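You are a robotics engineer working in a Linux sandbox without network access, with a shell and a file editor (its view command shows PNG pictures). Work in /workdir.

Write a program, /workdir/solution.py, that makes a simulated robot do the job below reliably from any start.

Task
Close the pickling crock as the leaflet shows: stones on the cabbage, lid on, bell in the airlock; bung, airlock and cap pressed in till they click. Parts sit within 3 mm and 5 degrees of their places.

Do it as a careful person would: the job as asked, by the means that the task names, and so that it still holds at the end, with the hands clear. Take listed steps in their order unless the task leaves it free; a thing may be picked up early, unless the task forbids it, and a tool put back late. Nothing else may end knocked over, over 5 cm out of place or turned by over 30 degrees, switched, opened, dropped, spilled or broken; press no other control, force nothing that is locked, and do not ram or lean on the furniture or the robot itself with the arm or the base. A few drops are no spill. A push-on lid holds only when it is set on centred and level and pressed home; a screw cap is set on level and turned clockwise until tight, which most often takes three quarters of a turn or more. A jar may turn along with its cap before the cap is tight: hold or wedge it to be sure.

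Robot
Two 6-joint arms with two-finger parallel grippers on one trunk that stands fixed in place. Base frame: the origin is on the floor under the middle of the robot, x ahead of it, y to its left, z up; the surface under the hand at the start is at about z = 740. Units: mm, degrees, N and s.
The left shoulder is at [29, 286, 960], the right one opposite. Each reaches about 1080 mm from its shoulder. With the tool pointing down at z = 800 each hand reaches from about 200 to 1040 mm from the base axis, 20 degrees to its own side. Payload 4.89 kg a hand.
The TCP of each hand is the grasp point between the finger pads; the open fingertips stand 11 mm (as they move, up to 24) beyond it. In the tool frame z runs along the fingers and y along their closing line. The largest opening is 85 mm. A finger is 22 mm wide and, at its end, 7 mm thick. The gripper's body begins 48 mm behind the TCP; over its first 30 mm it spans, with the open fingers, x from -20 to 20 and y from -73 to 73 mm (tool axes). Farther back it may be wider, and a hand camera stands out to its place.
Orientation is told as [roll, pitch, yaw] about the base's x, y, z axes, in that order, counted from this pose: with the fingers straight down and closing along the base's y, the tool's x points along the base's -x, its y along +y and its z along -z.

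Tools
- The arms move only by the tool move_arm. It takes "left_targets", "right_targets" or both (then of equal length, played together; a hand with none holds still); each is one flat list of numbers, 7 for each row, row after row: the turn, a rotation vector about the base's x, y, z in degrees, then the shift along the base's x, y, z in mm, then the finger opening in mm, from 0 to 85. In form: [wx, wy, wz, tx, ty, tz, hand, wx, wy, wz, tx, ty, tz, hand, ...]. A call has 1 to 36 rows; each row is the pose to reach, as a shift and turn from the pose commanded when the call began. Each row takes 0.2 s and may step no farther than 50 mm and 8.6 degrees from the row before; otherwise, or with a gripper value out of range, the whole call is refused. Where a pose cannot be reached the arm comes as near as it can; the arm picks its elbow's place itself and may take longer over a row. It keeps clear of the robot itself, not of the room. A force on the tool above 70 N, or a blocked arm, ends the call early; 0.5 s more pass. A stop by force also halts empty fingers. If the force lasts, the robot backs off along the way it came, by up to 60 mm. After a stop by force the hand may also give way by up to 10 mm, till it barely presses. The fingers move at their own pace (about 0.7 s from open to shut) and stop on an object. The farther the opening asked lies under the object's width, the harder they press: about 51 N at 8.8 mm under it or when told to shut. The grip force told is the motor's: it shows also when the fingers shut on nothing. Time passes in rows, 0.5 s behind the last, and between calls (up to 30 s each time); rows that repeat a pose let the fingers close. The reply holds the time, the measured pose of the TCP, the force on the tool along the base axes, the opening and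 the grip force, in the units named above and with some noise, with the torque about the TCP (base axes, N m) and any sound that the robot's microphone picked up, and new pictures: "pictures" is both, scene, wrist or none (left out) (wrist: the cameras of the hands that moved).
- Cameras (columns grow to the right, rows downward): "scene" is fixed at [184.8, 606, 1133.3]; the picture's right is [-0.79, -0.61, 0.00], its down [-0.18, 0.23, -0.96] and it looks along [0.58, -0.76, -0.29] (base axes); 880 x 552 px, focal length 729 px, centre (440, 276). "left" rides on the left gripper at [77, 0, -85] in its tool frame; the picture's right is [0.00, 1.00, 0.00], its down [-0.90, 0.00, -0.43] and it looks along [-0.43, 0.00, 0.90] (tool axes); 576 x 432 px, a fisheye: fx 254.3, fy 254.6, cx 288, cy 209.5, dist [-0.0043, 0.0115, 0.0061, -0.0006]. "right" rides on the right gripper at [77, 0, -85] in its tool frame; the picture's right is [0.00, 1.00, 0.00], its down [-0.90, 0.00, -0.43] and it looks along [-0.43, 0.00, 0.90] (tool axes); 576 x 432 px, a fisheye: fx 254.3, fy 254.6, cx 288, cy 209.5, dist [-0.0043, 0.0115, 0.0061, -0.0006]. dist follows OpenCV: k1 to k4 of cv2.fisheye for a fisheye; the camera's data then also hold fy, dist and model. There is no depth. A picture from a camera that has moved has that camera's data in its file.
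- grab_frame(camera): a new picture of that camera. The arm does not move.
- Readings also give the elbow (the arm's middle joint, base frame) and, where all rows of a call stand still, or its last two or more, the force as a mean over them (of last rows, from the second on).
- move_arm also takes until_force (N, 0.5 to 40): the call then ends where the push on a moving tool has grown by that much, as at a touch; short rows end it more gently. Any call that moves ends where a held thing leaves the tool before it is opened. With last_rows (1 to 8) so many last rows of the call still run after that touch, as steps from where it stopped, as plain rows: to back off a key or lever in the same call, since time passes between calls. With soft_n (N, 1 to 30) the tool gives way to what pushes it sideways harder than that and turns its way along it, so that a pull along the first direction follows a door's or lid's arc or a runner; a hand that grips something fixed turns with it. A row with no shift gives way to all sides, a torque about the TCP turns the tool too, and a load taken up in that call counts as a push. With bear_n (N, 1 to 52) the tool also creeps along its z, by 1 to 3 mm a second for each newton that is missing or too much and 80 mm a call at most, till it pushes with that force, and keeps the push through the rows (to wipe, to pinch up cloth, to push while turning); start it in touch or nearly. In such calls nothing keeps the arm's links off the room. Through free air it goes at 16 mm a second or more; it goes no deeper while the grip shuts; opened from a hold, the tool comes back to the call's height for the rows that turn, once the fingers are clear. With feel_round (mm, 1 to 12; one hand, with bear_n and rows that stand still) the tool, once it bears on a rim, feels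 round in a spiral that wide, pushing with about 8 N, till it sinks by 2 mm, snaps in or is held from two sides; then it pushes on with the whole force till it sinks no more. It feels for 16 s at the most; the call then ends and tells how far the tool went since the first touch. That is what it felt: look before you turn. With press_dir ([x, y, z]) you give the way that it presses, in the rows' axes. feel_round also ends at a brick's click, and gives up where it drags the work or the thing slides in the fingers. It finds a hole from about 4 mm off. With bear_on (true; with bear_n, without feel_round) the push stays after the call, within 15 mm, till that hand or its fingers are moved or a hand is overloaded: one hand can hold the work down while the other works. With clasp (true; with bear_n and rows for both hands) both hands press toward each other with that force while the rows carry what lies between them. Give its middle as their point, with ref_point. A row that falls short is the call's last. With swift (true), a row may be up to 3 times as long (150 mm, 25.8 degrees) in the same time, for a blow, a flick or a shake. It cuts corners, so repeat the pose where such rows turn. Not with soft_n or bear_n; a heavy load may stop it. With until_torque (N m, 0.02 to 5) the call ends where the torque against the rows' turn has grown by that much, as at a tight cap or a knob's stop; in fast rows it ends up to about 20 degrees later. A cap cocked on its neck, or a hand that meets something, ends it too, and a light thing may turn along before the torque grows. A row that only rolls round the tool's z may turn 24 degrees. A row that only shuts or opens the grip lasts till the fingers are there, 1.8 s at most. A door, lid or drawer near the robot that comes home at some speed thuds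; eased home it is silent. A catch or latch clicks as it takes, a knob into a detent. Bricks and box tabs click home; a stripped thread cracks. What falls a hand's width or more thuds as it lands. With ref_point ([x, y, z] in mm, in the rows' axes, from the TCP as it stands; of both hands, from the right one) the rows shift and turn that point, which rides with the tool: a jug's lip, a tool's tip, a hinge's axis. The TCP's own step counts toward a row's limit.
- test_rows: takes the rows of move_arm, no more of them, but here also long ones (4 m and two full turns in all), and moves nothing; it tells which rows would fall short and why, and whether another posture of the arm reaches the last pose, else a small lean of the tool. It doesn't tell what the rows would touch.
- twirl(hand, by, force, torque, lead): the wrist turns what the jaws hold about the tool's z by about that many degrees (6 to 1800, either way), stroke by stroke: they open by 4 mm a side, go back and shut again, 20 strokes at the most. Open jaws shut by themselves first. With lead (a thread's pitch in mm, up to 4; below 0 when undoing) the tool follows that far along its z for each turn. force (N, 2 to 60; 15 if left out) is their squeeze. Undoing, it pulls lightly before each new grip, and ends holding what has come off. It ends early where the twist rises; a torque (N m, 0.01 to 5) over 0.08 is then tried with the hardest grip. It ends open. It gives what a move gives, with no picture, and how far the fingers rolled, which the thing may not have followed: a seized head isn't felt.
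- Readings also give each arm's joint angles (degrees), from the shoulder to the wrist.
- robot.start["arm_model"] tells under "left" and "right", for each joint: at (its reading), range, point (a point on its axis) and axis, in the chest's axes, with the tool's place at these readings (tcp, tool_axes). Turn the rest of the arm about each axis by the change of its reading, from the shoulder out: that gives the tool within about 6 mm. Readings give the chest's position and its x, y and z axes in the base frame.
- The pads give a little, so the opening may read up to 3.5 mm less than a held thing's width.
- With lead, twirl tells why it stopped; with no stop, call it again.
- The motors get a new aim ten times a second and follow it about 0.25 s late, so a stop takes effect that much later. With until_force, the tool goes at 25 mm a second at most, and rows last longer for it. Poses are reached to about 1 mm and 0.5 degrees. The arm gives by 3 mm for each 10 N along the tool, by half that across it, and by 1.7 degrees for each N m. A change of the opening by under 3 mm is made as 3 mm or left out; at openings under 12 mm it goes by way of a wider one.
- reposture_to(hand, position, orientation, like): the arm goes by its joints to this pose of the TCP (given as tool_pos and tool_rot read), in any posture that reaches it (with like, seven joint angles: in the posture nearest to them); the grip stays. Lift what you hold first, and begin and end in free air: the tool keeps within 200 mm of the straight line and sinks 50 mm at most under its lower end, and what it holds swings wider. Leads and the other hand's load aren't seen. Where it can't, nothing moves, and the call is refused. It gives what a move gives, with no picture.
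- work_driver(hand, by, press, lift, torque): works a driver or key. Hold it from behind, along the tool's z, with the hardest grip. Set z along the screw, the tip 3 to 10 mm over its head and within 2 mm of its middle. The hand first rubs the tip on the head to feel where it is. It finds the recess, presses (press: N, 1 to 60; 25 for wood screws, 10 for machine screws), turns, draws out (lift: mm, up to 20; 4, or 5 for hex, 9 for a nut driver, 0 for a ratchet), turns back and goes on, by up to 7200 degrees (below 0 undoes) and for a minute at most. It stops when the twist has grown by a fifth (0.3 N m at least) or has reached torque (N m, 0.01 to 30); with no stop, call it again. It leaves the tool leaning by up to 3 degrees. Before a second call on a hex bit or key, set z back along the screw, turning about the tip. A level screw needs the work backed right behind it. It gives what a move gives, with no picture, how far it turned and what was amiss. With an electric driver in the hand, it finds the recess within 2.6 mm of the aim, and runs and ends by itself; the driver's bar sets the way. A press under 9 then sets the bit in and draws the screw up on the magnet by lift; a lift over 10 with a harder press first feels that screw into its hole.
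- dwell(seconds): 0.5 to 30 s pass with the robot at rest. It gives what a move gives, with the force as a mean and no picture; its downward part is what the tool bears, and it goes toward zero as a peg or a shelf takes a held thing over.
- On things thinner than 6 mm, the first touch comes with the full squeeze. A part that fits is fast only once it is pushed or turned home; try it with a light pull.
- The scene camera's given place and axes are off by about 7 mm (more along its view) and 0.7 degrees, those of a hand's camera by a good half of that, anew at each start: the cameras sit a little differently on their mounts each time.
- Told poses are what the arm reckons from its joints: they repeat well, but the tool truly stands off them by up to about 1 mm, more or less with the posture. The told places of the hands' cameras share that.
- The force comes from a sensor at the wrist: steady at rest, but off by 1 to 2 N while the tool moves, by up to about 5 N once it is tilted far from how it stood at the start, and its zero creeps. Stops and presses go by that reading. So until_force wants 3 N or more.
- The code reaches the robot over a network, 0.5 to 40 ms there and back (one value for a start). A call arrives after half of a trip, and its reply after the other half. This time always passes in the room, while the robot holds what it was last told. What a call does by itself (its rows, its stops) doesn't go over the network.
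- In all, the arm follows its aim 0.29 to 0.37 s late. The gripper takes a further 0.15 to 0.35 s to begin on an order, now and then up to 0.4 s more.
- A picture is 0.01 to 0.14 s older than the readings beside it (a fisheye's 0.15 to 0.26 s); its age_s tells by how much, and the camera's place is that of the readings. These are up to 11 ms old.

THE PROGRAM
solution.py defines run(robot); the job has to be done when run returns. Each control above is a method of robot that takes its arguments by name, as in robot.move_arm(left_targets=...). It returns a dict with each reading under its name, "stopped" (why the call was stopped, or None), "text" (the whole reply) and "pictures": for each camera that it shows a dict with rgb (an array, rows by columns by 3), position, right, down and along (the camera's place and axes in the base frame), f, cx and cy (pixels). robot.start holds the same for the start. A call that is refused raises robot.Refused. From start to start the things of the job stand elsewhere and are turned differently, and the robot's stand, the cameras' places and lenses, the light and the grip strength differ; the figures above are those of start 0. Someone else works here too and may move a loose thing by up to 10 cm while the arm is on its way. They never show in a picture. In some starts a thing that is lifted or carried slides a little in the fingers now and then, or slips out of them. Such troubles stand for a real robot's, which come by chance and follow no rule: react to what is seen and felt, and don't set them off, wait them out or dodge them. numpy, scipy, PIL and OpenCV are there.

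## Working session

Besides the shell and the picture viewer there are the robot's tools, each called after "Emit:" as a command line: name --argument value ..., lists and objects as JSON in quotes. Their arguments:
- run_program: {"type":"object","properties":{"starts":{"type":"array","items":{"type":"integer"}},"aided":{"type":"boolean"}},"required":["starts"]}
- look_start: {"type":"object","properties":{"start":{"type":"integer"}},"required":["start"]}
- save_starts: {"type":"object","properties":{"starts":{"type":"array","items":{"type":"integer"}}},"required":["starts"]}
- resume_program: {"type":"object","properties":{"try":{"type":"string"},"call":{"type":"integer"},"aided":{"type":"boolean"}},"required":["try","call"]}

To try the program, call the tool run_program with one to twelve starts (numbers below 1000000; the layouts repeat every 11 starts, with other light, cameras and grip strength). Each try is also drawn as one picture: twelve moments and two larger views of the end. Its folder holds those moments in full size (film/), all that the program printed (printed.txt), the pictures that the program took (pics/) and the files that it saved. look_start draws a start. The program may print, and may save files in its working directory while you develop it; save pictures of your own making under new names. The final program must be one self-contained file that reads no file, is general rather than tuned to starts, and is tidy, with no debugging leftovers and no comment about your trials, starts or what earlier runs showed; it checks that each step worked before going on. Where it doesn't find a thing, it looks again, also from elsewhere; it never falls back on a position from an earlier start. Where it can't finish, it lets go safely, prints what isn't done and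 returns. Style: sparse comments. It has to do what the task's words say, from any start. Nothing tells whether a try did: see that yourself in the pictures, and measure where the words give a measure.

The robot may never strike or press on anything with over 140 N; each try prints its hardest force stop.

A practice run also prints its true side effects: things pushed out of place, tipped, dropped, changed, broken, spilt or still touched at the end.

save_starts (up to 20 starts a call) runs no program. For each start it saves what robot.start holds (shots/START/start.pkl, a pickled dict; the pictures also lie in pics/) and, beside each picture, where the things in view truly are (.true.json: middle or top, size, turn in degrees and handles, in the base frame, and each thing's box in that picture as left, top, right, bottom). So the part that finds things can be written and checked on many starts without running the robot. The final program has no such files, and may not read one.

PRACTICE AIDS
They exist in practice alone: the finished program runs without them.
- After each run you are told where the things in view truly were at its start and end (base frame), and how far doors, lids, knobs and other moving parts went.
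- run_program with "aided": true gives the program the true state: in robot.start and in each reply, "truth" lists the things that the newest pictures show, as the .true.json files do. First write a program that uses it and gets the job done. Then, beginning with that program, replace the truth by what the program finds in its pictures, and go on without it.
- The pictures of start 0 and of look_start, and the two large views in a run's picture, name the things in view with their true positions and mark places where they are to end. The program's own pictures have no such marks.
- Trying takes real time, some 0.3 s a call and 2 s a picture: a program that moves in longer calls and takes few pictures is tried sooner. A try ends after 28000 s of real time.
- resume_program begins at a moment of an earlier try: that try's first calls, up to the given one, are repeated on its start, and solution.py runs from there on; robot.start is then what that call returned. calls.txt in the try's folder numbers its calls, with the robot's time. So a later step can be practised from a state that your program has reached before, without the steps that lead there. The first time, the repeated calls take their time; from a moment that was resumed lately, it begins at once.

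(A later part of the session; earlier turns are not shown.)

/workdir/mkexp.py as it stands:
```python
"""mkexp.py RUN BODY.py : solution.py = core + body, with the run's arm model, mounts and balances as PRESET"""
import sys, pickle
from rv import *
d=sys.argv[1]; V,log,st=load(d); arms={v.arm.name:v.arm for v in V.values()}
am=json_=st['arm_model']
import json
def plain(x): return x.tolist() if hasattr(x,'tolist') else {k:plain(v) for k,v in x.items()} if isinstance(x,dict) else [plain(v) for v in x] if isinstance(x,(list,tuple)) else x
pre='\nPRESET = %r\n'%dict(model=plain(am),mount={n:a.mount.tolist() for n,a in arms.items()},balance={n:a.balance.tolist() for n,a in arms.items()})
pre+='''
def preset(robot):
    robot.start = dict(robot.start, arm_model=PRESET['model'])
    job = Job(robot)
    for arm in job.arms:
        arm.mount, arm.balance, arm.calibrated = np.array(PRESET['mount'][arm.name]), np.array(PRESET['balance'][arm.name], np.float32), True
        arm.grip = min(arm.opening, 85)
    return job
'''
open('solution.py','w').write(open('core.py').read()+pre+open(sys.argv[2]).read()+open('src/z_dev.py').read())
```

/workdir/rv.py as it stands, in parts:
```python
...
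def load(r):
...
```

```bash
cd /workdir; sed -n 381,700p src/d_job.py
```

```text
    def plan(self, thing):
        """The next move: straight into the crock, or else to lie handier on the table."""
        kind = thing.kind
        fitted = [other for other in self.built() if kind in (STONE, BELL) or other.kind in (AIRLOCK, BELL)]
        around, over = Heights(self.others(thing)), Heights(self.others(thing, *fitted))
        seats = [(raised(seat, 18 * (kind is BELL)), 0) for seat in self.seats(thing)]
        rise = kind.entry - (seats[0][0][2, 3] - TABLE) + 22

        def into_crock(start):
            if not (kind is BELL and start.rest or kind is LID and start.top > self.crock.top):
                return cheapest(pickups(start, 0, self.arms, around), seats, over, rise)

        moves = [into_crock(thing)]
        if moves[0] and moves[0].cost < 6:
            return moves[0]
        spots = self.spots(thing, around)
        tilts = [tilt for tilt in kind.rests if tilt <= thing.rest]
        for tilt in [36 * np.sign(thing.pose[2, 1])] if thing.overturned else tilts:
            stops = []
            for spot in spots:
                onward = None
                for yaw in range(0, 360, 30):
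                    stop = Thing(kind, resting(kind, tilt, spot, yaw))
                    if yaw == 0 or not kind.round or tilt % 180:
                        onward = into_crock(stop)
                    if onward or tilt < thing.tilt - 40:
                        stops.append((stop.pose, onward.cost + 3 if onward else 30))
            moves.append(cheapest(pickups(thing, tilt, self.arms, around), stops, around, 50))
        return min(filter(None, moves), key=lambda move: move.cost, default=None)

    def shoves(self, thing):
        """Ways to push a thing along the table with shut fingers: cost, arm, first and last tool pose."""
        before, during = Heights(self.others()), Heights(self.others(thing))
        room, cloud = self.room(during), hand_points(0)
        for direction in range(0, 360, 20):
            way, side = spin(direction)[:3, :2].T
            ahead = room[tuple(Plan.cells(thing.middle + np.outer([0, 30, 60, 90], way)).T)]
            if ahead.min() < ahead[0] - 5 or ahead[-1] < 35:
                continue
            back = thing.middle - (((thing.middle - np.vstack(thing.parts)) @ way).max() + 18) * way
            for arm, yaw, lean, aside in product(self.arms, (0, 90, 180, 270), (-35, -18, 0, 18, 35), (-10, 0, 10)):
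                first = aimed(back + aside * side, [0, 0, fingertip(0)], direction + yaw, lean)
                first = raised(first, TABLE + 3 - apply(first, cloud)[:, 2].min())
                costs = [stance_cost(arm, shift(run * way) @ first, cloud, during if run else before, 50)
                         for run in (0, 25, 50, 75, 105)]
                if None not in costs:
                    cost = max(costs) + abs(aside) / 5 + 4 * way[0] - min(ahead[-1], 100) / 10
                    yield cost, arm, first, shift(105 * way) @ first

    # ------------------------------------------------------------ handling

    def pick(self, thing, move):
        def grasp():
            return thing.pose @ inv(move.hold)

        arm, name = move.arm, thing.kind.name
        arm.grip = move.opening
        self.go(arm, hover(thing, grasp(), move.opening))
        if not self.refresh(thing, arm.look(), 14):
            raise Retry(f'the {name} is not where it was')
        above = hover(thing, grasp(), move.opening)
        if norm((above - arm.tool)[:2, 3]) > 2.5 or norm(turn_between(arm.tool, above)) > 2:
            arm.straight(above)
        thing.balked.append(grasp())
        if arm.straight(grasp(), 4.5, until_force=6):
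            raise Retry(f'the fingers met something on the way to the {name}')
        if not self.refresh(thing, arm.look()):
            raise Retry(f'the {name} is not between the fingers')
        if norm((grasp() - arm.tool)[:3, 3]) > 1.2 or norm(turn_between(arm.tool, grasp())) > 1.5:
            arm.straight(grasp(), 3, until_force=6)
        arm.set_grip(0)
        if arm.opening < 6:
            raise Retry(f'the fingers missed the {name}')
        hold = inv(arm.tool) @ thing.pose
        hold[1, 3] = move.hold[1, 3]
        hold[:3, :3] = (turn(turn_between(move.hold, hold) * [0, 1, 0]) @ move.hold)[:3, :3]
        arm.load, arm.hold = thing, hold
        thing.askew, thing.balked = False, []

    def shove(self, thing):
        """Pushes a thing that the fingers can't get round toward open room."""
        options = list(self.shoves(thing)) if thing.foot < TABLE + 8 else []
        if not options:
            raise GiveUp(f'there is no way to take the {thing.kind.name} as it lies')
        _, arm, first, last = min(options, key=lambda option: option[0])
        arm.grip, thing.balked = 0, []
        self.go(arm, hover(thing, first, 0))
        if not arm.straight(first, 4.5, until_force=6):
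            arm.straight(last, 4.5, until_force=9)
        arm.straight(hover(thing, arm.tool, 0))
        raise Retry(f'the {thing.kind.name} had to be pushed clear')

    def check_hold(self, arm, view):
        """Measures how the load sits in the fingers."""
        thing, axes = arm.load, arm.tool[:3, :3]
        if arm.opening < 6:
            raise Retry(f'the {thing.kind.name} has slipped out')
        pads = apply(arm.tool, [0, 0, fingertip(arm.opening) - 6])
        steady, agree = fit(thing, [view], [1, 0.5, 0.25, 0.15, 0.25, 0.15], 5, axes, pads)
        starts = [thing]
        if agree < 0.6:
            starts += [Thing(thing.kind, raised(turn(axes[:, 1] * pitch, pads) @ thing.pose, -drop))
                       for drop in (0, 6, 12) for pitch in (-30, -15, 0, 15, 30)]
        slid, slid_agree = max((fit(start, [view], [5, 0.5, 5, 0.3, 4, 0.3], 16, axes, pads) for start in starts),
                               key=lambda each: each[1])
        if max(agree, slid_agree) < SEEN:
            raise Retry(f'the {thing.kind.name} does not show between the fingers')
        thing.pose = slid.pose if slid_agree > agree + 0.1 else steady.pose
        arm.hold = inv(arm.tool) @ thing.pose

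    def let_go(self, arm, play=14):
        arm.set_grip((arm.load.kind.width if arm.opening < 6 else arm.opening) + play)
        arm.load = None

    def set_down(self, thing, move):
        arm = move.arm
        self.go(arm, raised(move.goal, 25) @ inv(arm.hold))
        self.check_hold(arm, arm.look())
        arm.straight(raised(move.goal, 9) @ inv(arm.hold), 8)
        arm.lower(16, 3.5, slow=11)
        self.let_go(arm)
        thing.pose = move.goal
        arm.straight(hover(thing, arm.tool, arm.opening))
        if not self.refresh(thing, arm.look(), 14):
            raise Retry(f'the {thing.kind.name} did not stay where it was put')

    def fit_in(self, thing, move):
        """Brings the load over its seat, lowers it in and lets go."""
        def above():
            return raised(self.seat_near(thing, move.goal), kind.entry - kind.seat + 7) @ inv(arm.hold)

        arm, kind = move.arm, thing.kind
        self.go(arm, above())
        for aside in ((0, 0), (1.3, 0), (-1.3, 0), (0, 1.3), (0, -1.3), (2.6, 0), (-2.6, 0)):
            for _ in range(3):
                view = arm.look()
                self.check_hold(arm, view)
                if kind is not LID and not self.refresh_base(view):
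                    raise Retry('the crock is not where it was')
                goal = shift(apply(spin(tool_angles(arm.tool)[2]), [*aside, 0])) @ above()
                if norm((goal @ arm.hold - thing.pose)[:2, 3]) < 1.5 and norm(turn_between(arm.tool, goal)) < 1:
                    break
                arm.straight(goal, 8)
            if self.lower_in(arm, thing, (goal @ arm.hold - thing.pose)[:2, 3]):
                return
            arm.straight(above(), 8)
        raise Retry(f'the {kind.name} does not go in')

    def lower_in(self, arm, thing, aside):
        """Lowers the load onto its seat; False where it stands on the rim."""
        kind = thing.kind
        if kind is BELL:
            depth = apply(arm.tool, hand_points(arm.opening))[:, 2].min() - TABLE - kind.entry - 2
            if arm.lower(depth, 3, aside, slow=3) and thing.pose[2, 3] > TABLE + kind.seat + 26:
                return False
            self.let_go(arm, 6)
            return True
        depth = thing.pose[2, 3] - TABLE - kind.seat + 4
        arm.lower(depth, 4, aside, slow=min(depth, 10))
        if arm.opening < 6:
            raise Retry(f'the {kind.name} slipped out')
        if thing.pose[2, 3] - TABLE - kind.seat > 4.5:
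            return False
        if kind.clicks:
            thing.clicked = arm.press(32)
        self.let_go(arm)
        return True

    def push_home(self, thing):
        """Presses a part in from above with the fingertips."""
        opening = {BUNG: 13, AIRLOCK: 27, CAP: 24}[thing.kind]
        top = np.r_[self.base().pose[:2, 3], TABLE + thing.kind.seat + thing.kind.height + 12]
        options = []
        for arm in self.arms:
            for lean in (0, 12, 24, 36):
                tool = aimed(top, [PAD_HALF * (lean > 0), 0, fingertip(opening)], arm.bearing(top), lean)
                if arm.posture(raised(tool, 20)):
                    options.append((arm.posture(tool)[0] + lean / 12, arm, tool))
        if not options:
            raise GiveUp(f'the {thing.kind.name} is out of reach')
        _, arm, tool = min(options, key=lambda option: option[0])
        arm.grip = opening
        self.go(arm, tool)
        if not arm.lower(17, 4, slow=12):
            raise Retry(f'the {thing.kind.name} is not on its seat')
        thing.clicked = arm.press(52)
        arm.straight(raised(arm.tool, 25))
        if not thing.clicked:
            raise Retry(f'the {thing.kind.name} did not click')

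    def inspect(self, thing, arm):
        """Lifts the open hand off a thing and looks whether it sits in its place."""
        kind = thing.kind
        top = apply(self.seat_near(thing, thing.pose), [0, 0, max(kind.height, kind.entry - kind.seat)])
        arm.straight(raised(arm.tool, max(top[2] + 14 - apply(arm.tool, hand_points(arm.opening))[:, 2].min(), 0)))
        arm.grip = 85.0
        _, pitch, yaw = tool_angles(arm.tool)
        for aside, distance in ((35 * (kind is BELL), 75), (50, 110)):
            arm.straight(arm.in_reach(aimed(top, [aside, 0, distance], yaw, -pitch)), 35)
            view = arm.look()
            if kind is not LID:
                self.refresh_base(view)
            if self.seen_in_seat(thing, view) and self.sits_well(thing) or thing.clicked:
                return True
        return False

    def check_stones(self, arm):
        """Looks that both stones still lie in their places, before the lid hides them."""
        view = self.view_crock(arm)
        seen = [self.seen_in_seat(stone, view) for stone in self.stones]
        for stone, shows in zip(self.stones, seen):
            stone.done = shows and self.sits_well(stone)
        if not all(stone.done for stone in self.stones):
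            raise Retry('a stone has shifted')

    def put_back(self, arm):
        """Sets the load down, on a bare part of the table if it can, and lets go."""
        thing = arm.load
        if arm.opening > 6:
            heights = Heights(self.others(thing))
            stops = [(resting(thing.kind, tilt, spot, yaw), 1 + tilt / 30) for spot in self.spots(thing, heights)
                     for tilt in thing.kind.rests for yaw in range(0, 360, 30)]
            move = cheapest([Move(0, arm, arm.hold, arm.opening + 14)], stops, heights, 50)
            if move:
                self.go(arm, raised(move.goal, 25) @ inv(arm.hold))
            arm.lower(thing.foot - TABLE + 8, 3.5)
        self.let_go(arm)

    def free_hands(self):
        for arm in self.arms:
            if arm.load:
                self.put_back(arm)
            if arm.grip == 0:
                arm.set_grip(50)
            if arm.tool[2, 3] < TABLE + 220:
                arm.straight(arm.in_reach(raised(arm.tool, 60)))

    def recover(self, thing):
        """Frees the hands after a step went wrong, and finds the crock and the thing again."""
        self.free_hands()
        if thing is not self.lid:
            view = self.view_crock(self.nearest_arm(self.crock.middle))
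            for other in self.stones:
                if thing.kind is STONE and other.done and self.seen_in_seat(other, view):
                    other.done = self.sits_well(other)
            if thing.kind is not STONE and self.seen_in_seat(thing, view):
                return
        self.relocate(thing)

    def place(self, thing):
        """Brings a thing into its seat, by way of the table if need be."""
        for _ in range(5):
            move = self.plan(thing)
            if thing is self.lid and move and move.final:
                self.check_stones(move.arm)
                move = self.plan(thing)
            if not move or len(thing.balked) > 2 and thing.foot < TABLE + 8:
                self.shove(thing)
            self.pick(thing, move)
            if move.final:
                self.fit_in(thing, move)
                if not self.inspect(thing, move.arm):
                    raise Retry(f'the {thing.kind.name} is not in its place')
                return
            self.set_down(thing, move)
        raise Retry(f'the {thing.kind.name} could not be brought to hand')

    def install(self, thing):
        if thing.kind in (STONE, LID) or not self.sits_well(thing):
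            self.place(thing)
        if thing.kind.clicks and not thing.clicked:
            self.push_home(thing)
        thing.done = True

    def work(self):
        self.survey()
        upset, troubles = None, 0
        while not all(thing.done for thing in self.steps):
            try:
                if upset:
                    self.recover(upset)
                upset = next(thing for thing in self.steps if not thing.done)
                self.install(upset)
                upset = None
            except Retry as trouble:
                troubles += 1
                if troubles > 20:
                    raise
                print(f'Trying again: {trouble}.')

    def withdraw(self):
        for _ in range(3):
            try:
                self.free_hands()
                for arm in self.arms:
                    self.go(arm, arm.home)
                return
            except Retry as trouble:
                print(f'While withdrawing: {trouble}.')


def run(robot):
    job = Job(robot)
    for stage in (job.work, job.withdraw):
        try:
            stage()
        except Exception as reason:
            print(f'Stopped: {reason}.')
    left = [thing.kind.name for thing in job.steps if not thing.done]
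    print('Not done: ' + ', '.join(left) + '.' if left else 'The crock is closed.')
```

```bash
cd /workdir; ls runs | tail -20; cat lg; cat mkres.py; cat runs/024_start37/log.txt | sed -n '25,110p' | cut -c1-220
```

```text
017_start28
018_start29
018_start30
018_start31
018_start32
018_start33
018_start34
019_start32
020_start23
021_start34
022_start29
023_start32
024_start35
024_start36
024_start37
024_start38
024_start39
024_start40
024_start41
024_start42
#!/bin/bash
# lg RUN PATTERN [before] [after]
grep -m1 -B${3:-3} -A${4:-10} -E "$2" runs/$1/log.txt | cut -c1-190 | sed 's/refresh True/r/; s/check_hold/ch/' | awk '{$1=$1};1'
"""mkres.py RUN CALL [FAULT]: solution.py that goes on from the job's state at that call (an examine) of a run"""
import sys, subprocess, io, contextlib
from state import *
d,n=sys.argv[1],int(sys.argv[2])
with contextlib.redirect_stdout(io.StringIO()): job,th=state(d,n)
body='''
STATE = %r
def _survey(job):
    for arm in job.arms:
        arm.mount, arm.balance, arm.calibrated = np.array(PRESET['mount'][arm.name]), np.array(PRESET['balance'][arm.name], np.float32), True
    for t, (p, d, a) in zip(job.things, STATE):
        t.pose, t.done, t.askew = None if p is None else np.array(p), d, a
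    views = job.overview()
    for arm in job.arms: arm.grey = table_colour([v for v in views if v.arm is arm]).mean()
    job.map_table(views)
Job.survey = _survey
_run0 = run
def run(robot):
    robot.start = dict(robot.start, arm_model=PRESET['model'])
    _run0(robot)
'''%[(None if t.pose is None else t.pose.round(4).tolist(),t.done,t.askew) for t in job.things]
open('v/body.py','w').write(body)
subprocess.run(['python3','mkexp.py','runs/'+d,'v/body.py'])
 49  95.2 plan stone pick [0.0, -0.0, -20.0] right final cost 0.2 open 36 place [837.0, -194.0, 851.0] [0.0, 0.0, 0.0] 
 51 103.6 refresh True stone [625.3, -118.3, 756.8] t0.0 err [0.3, 0.7, -0.2] T0 dyaw 0.4 q[1.0] 
 53 106.0 refresh True stone [625.7, -117.4, 756.8] t0.0 err [0.7, 1.6, -0.2] T0 dyaw 1.6 q[0.96] 
 55 109.0 pick w14.0 f46 F[-0.5  0.   2.7] 
 57 113.8 INJECTED stone row 7 [ 804. -178.  889.]
Trying again: the right arm let the held thing go.
 61 119.3 refresh True crock [837.3, -226.3, 797.0] t0.0 err [0.3, 1.7, 0.0] T0 q[0.99] 
 67 128.3 examine at [ 804. -178.]: stone [738.5, -51.3, 759.9] t141.9 err [-0.5, 1.7, -1.1] T142 dyaw 0.9 q0.86 ASKEW (6.2s)
 73 145.0 examine at [739. -51.]: stone [738.5, -51.4, 760.4] t142.4 err [-0.5, 1.6, -0.6] T142 dyaw 0.4 q0.96 ASKEW (6.1s)
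 73 145.0 plan NO PLAN 
Trying again: the stone had to be pushed clear.
 81 174.5 refresh True crock [837.7, -226.5, 797.0] t0.0 err [0.7, 1.5, 0.0] T0 q[0.99] 
 87 183.3 examine at [739. -51.]: stone [672.8, -29.0, 760.9] t141.5 err [-0.2, 1.0, -0.1] T142 dyaw -0.3 q0.91 ASKEW (5.6s)
 87 183.3 plan stone pick [52.0, 0.0, 38.0] right RELAY cost 8.3 open 38 place [504.0, -82.0, 795.0] [-54.0, 0.0, 0.0] 
 89 194.0 refresh True stone [674.2, -28.7, 760.8] t141.1 err [1.2, 1.3, -0.2] T142 dyaw 1.7 q[0.93] 
 90 195.1    !! stopped in row 3 (right hand): the force on the tool passed its limit at 84 N (the readings are from after the stop); the commanded pose is now the measured one ['stops so far: 1, the hardest at 84 N']
 91 196.0    !! stopped in row 2 (right hand): the force on the tool changed by as much as was asked; the commanded pose now lies on the row's line, as far along as the tool got ['stops so far: 1, the hardest at 84 N']
Trying again: the fingers met something on the way to the stone.
 92 197.7    !!  ['stops so far: 1, the hardest at 84 N']
 93 200.6    !!  ['stops so far: 1, the hardest at 84 N']
 94 200.6 refresh True crock [837.4, -226.5, 797.0] t0.0 err [0.4, 1.5, 0.0] T0 q[1.0] 
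 95 203.1    !!  ['stops so far: 1, the hardest at 84 N']
 97 206.2    !!  ['stops so far: 1, the hardest at 84 N']
 99 209.4    !!  ['stops so far: 1, the hardest at 84 N']
100 209.4 examine at [674. -29.]: stone [672.9, -29.1, 761.1] t141.9 err [-0.1, 0.9, 0.1] T142 dyaw -0.2 q0.94 ASKEW (5.9s)
100 209.4 plan stone pick [-56.0, 17.0, -167.0] right RELAY cost 14.5 open 38 place [545.0, -114.0, 793.0] [58.0, 17.0, 115.0] (1.5s)
101 221.0    !!  ['right hand out of reach, approached as far as the arm can: row 18 (row 18: joint 6 at its end (1 is at the shoulder); short by 12.0 mm and 1.0 degrees)', 'stops so far: 1, the hardest at 84 N']
102 221.0 refresh True stone [672.9, -28.5, 760.4] t141.7 err [-0.1, 1.5, -0.6] T142 dyaw 0.6 q[0.95] 
103 222.0    !!  ['right hand out of reach, approached as far as the arm can: row 1 (row 1: joint 6 at its end (1 is at the shoulder); short by 14.0 mm and 4.0 degrees)', 'stops so far: 1, the hardest at 84 N']
104 223.2    !!  ['right hand out of reach, approached as far as the arm can: row 3 (row 3: joint 6 at its end (1 is at the shoulder); short by 4.0 mm and 1.0 degrees)', 'stops so far: 1, the hardest at 84 N']
105 223.2 refresh True stone [673.8, -27.1, 760.1] t141.8 err [0.8, 2.9, -0.9] T142 dyaw 0.5 q[0.97] 
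106 225.0    !!  ['right hand out of reach, approached as far as the arm can: row 5 (row 5: joint 6 at its end (1 is at the shoulder); short by 3.0 mm and 2.0 degrees)', 'stops so far: 1, the hardest at 84 N']
Traceback (most recent call last):
  File "solution.py", line 1623, in g
    try: return f(*a)
                ~^^^^
  File "solution.py", line 1537, in work
    self.install(upset)
    ~~~~~~~~~~~~^^^^^^^
  File "solution.py", line 1524, in install
    self.place(thing)
    ~~~~~~~~~~^^^^^^^
  File "solution.py", line 1513, in place
    self.pick(thing, move)
    ~~~~~~~~~^^^^^^^^^^^^^
  File "solution.py", line 1599, in g
    t = _time.process_time(); r = f(*a, **k)
                                  ~^^^^^^^^^
  File "solution.py", line 1324, in pick
    arm.straight(grasp(), 3, until_force=6)
    ~~~~~~~~~~~~^^^^^^^^^^^^^^^^^^^^^^^^^^^
  File "solution.py", line 809, in straight
    return self.follow([shift(way * s) @ turn(rotation * s, start[:3, 3]) @ start
           ~~~~~~~~~~~^^^^^^^^^^^^^^^^^^^^^^^^^^^^^^^^^^^^^^^^^^^^^^^^^^^^^^^^^^^
  File "solution.py", line 1661, in _faulty
    return _follow(self, poses, **options)
  File "solution.py", line 800, in follow
    stopped = self.command(rows + rows[-1:], **options)
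  File "solution.py", line 784, in command
    self.readings = self.robot.move_arm(**{f'{self.name}_targets': rows}, **options)
                    ~~~~~~~~~~~~~~~~~~~^^^^^^^^^^^^^^^^^^^^^^^^^^^^^^^^^^^^^^^^^^^^^
  File "solution.py", line 1577, in call
    r = getattr(s.r, name)(**kw); _S['n'] += 1
Refused: row 1 steps farther than a row can; nothing moved

Stopped: row 1 steps farther than a row can; nothing moved.
107 226.7    !!  ['stops so far: 1, the hardest at 84 N']
108 232.2    !!  ['stops so far: 1, the hardest at 84 N']
109 234.5    !!  ['stops so far: 1, the hardest at 84 N']
110 235.8    !!  ['stops so far: 1, the hardest at 84 N']
111 237.1    !!  ['stops so far: 1, the hardest at 84 N']
Not done: stone, stone, lid, bung, airlock, bell, cap.
```

```bash
cd /workdir; cat > t_37.py <<'E'
import pickle, numpy as np, sys
np.set_printoptions(suppress=True, linewidth=200, precision=1)
start, log = pickle.load(open('runs/024_start37/rec.pkl','rb'))
for n in list(range(88,93))+list(range(101,107)):
    name, kw, r = log[n-1]
    print(n, name, r['right_tool_pos'], r['right_tool_rot'], r['right_contact_force'], r['right_joint angles'], r['right_elbow'], r['right_opening'])
    if name=='move_arm':
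        rows=np.array(kw['right_targets']).reshape(-1,7); print(rows[:2], rows[-1], len(rows))
print(start['arm_model']['right'])
E
python3 t_37.py; grep -n "^89\|^ *89\|^ *90" runs/024_start37/calls.txt | cut -c1-200; ls runs/024_start37 runs/024_start37/pics | head -80
```

```text
88 move_arm [730.1, -100.1, 862.5] [46.2, -1.0, 36.5] [-14.5, 6.9, 42.7] [3.2, 51.3, 0.0, 60.9, 82.9, 52.4, -43.9] [391.1, -393.9, 1226.1] 36.4
[[  0.3   2.3  -2.1  -0.5  -2.9  -4.1  38. ]
 [  1.1   6.9  -6.2  -1.5  -8.8 -12.4  38. ]] [ 25.8  46.4 -43.  -11.1 -65.6 -94.4  38. ] 15
89:89 194.0 s grab_frame
90:90 195.1 s move_arm
runs/024_start37:
calls.txt
film
film.png
log.txt
pics
printed.txt
rec.pkl
solution.py

runs/024_start37/pics:
000_left.json
000_left.png
000_right.json
000_right.png
000_scene.json
000_scene.png
002_left.json
002_left.png
006_left.json
006_left.png
008_left.json
008_left.png
012_right.json
012_right.png
014_right.json
014_right.png
017_right.json
017_right.png
020_right.json
020_right.png
022_right.json
022_right.png
025_right.json
025_right.png
027_right.json
027_right.png
031_left.json
031_left.png
034_left.json
034_left.png
036_left.json
036_left.png
039_left.json
039_left.png
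043_right.json
043_right.png
047_right.json
047_right.png
049_right.json
049_right.png
052_right.json
052_right.png
055_right.json
055_right.png
058_right.json
058_right.png
060_right.json
060_right.png
063_right.json
063_right.png
066_right.json
066_right.png
068_right.json
068_right.png
078_right.json
078_right.png
080_right.json
080_right.png
082_right.json
082_right.png
085_right.json
085_right.png
088_right.json
088_right.png
090_right.json
090_right.png
092_right.json
092_right.png
102_right.jsonTraceback (most recent call last):
  File "/workdir/t_37.py", line 6, in <module>
    print(n, name, r['right_tool_pos'], r['right_tool_rot'], r['right_contact_force'], r['right_joint angles'], r['right_elbow'], r['right_opening'])
                   ~^^^^^^^^^^^^^^^^^^
KeyError: 'right_tool_pos'
```

```bash
cd /workdir; cat > t_37.py <<'E'
import pickle, numpy as np, sys
np.set_printoptions(suppress=True, linewidth=200, precision=1)
start, log = pickle.load(open('runs/024_start37/rec.pkl','rb'))
for n in list(range(88,93))+list(range(101,107)):
    name, kw, r = log[n-1]
    if name=='move_arm':
        print(n, name, r['right_tool_pos'], r['right_tool_rot'], r['right_contact_force'], r['right_joint angles'], r['right_elbow'], r['right_opening'])
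for k,v in start['arm_model']['right'].items(): print(k,v)
E
python3 t_37.py
```

```text
88 move_arm [730.1, -100.1, 862.5] [46.2, -1.0, 36.5] [-14.5, 6.9, 42.7] [3.2, 51.3, 0.0, 60.9, 82.9, 52.4, -43.9] [391.1, -393.9, 1226.1] 36.4
90 move_arm [731.8, -99.3, 861.5] [44.3, 0.4, 37.0] [-1.3, 2.7, 0.5] [3.8, 51.4, 0.0, 60.0, 83.0, 54.4, -42.2] [392.0, -390.9, 1225.0] 38.1
91 move_arm [732.0, -100.1, 863.5] [46.3, 0.5, 36.9] [-1.5, 4.2, 6.4] [3.4, 52.1, 0.0, 58.8, 80.6, 53.2, -43.5] [394.0, -392.9, 1220.9] 37.4
92 move_arm [732.1, -101.2, 923.3] [47.8, 0.8, 37.0] [0.2, 2.0, -0.2] [3.1, 49.9, 0.0, 54.2, 72.0, 52.4, -44.7] [384.0, -395.1, 1233.9] 38.1
101 move_arm [639.7, -133.0, 910.9] [-46.2, 14.6, 174.6] [0.4, 0.9, 0.2] [-1.8, 24.4, 0.0, 116.6, 159.2, 44.8, -175.1] [236.0, -419.0, 1346.9] 38.5
103 move_arm [642.0, -131.0, 908.4] [-46.4, 14.6, 175.0] [-0.1, 0.5, 0.5] [-1.7, 25.1, 0.0, 116.2, 159.1, 44.5, -175.5] [240.1, -418.1, 1345.2] 38.5
104 move_arm [644.4, -124.2, 901.5] [-46.9, 14.8, 175.4] [-0.2, 0.8, 0.4] [-1.2, 26.6, 0.0, 115.6, 160.5, 44.1, -175.2] [249.7, -416.9, 1340.1] 38.5
106 move_arm [648.1, -116.3, 892.5] [-47.6, 14.5, 176.2] [0.0, 0.7, 0.6] [-0.6, 28.5, 0.0, 114.5, 160.9, 43.3, -175.5] [263.0, -414.9, 1333.0] 38.5
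at [-14.24, -2.56, 0.0, 98.63, 96.15, 89.96, -14.12]
range [[-170.0, 170.0], [-95.0, 112.0], [0.0, 0.0], [2.0, 164.0], [-66.0, 273.0], [-170.0, 170.0], [-175.0, 175.0]]
point [[60.0, -420.0, 0.0], [93.9, -286.2, 0.0], [93.9, -286.2, 0.0], [43.3, -408.6, 424.6], [421.2, -504.4, 383.1], [452.4, -381.3, 383.1], [549.5, -405.9, 283.3]]
axis [[0.0, 0.0, 1.0], [0.2459, 0.9693, 0.0], [0.0, 0.0, 0.0], [0.2459, 0.9693, 0.0], [-0.2459, -0.9693, 0.0], [-0.9693, 0.2459, -0.0014], [0.0016, 0.0004, -1.0]]
slides [False, False, False, False, False, False, False]
tcp [549.7, -405.8, 141.2]
tool_axes [[-1.0, 0.002, -0.0016], [0.002, 1.0, 0.0004], [0.0016, 0.0004, -1.0]]
```

```bash
cd /workdir; cat v8.py | head -30; grep -E "identify" runs/024_start37/log.txt | tail -10 | cut -c1-150; python3 v8.py 024_start37:85,89,94,96
```

```text
"""v8.py RUN:n,n,n ... : contact sheet of chosen pictures (the first one at or after each call)"""
from rv import *
ims=[]
for a in sys.argv[1:]:
    d,ns=a.split(':'); V,log,st=load('runs/'+d)
    for n in ns.split(','):
        v=V[min(k for k in V if k>=int(n))]; ims.append(draw(v,[],1))
sheet(ims,3,'v/a.png')
 31  53.3 identify leaflet [1083.3, -307.6, 872.0] t0.0 q0.58 
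 31  53.3 identify crock [837.1, -226.6, 797.0] t0.0 err [0.1, 1.4, 0.0] T0 q0.87 
 31  53.3 identify lid [670.1, -561.3, 759.0] t0.0 err [1.1, 0.7, 0.0] T0 q0.93 
 31  53.3 identify stone [665.2, -34.7, 756.7] t0.0 err [-0.8, 0.3, -0.3] T0 dyaw -0.5 q0.94 
 31  53.3 identify stone [904.6, -20.8, 756.8] t0.0 err [0.6, 1.2, -0.2] T0 dyaw 0.2 q0.90 
 31  53.3 identify holder [841.1, 149.9, 753.8] t0.0 err [1.1, -0.1, -0.1] T0 q0.98 
 31  53.3 identify bung [646.2, -296.3, 752.5] t0.0 err [0.2, 0.7, 0.5] T0 q0.87 
 31  53.3 identify airlock [708.0, 105.8, 758.1] t90.0 err [1.0, -0.2, 0.1] T90 q0.69 
 31  53.3 identify bell [675.3, -391.7, 766.0] t0.0 err [0.3, 0.3, -0.0] T0 q1.00 
 31  53.3 identify cap [954.4, -424.5, 746.0] t0.0 err [0.4, 0.5, 0.0] T0 q0.96 
```

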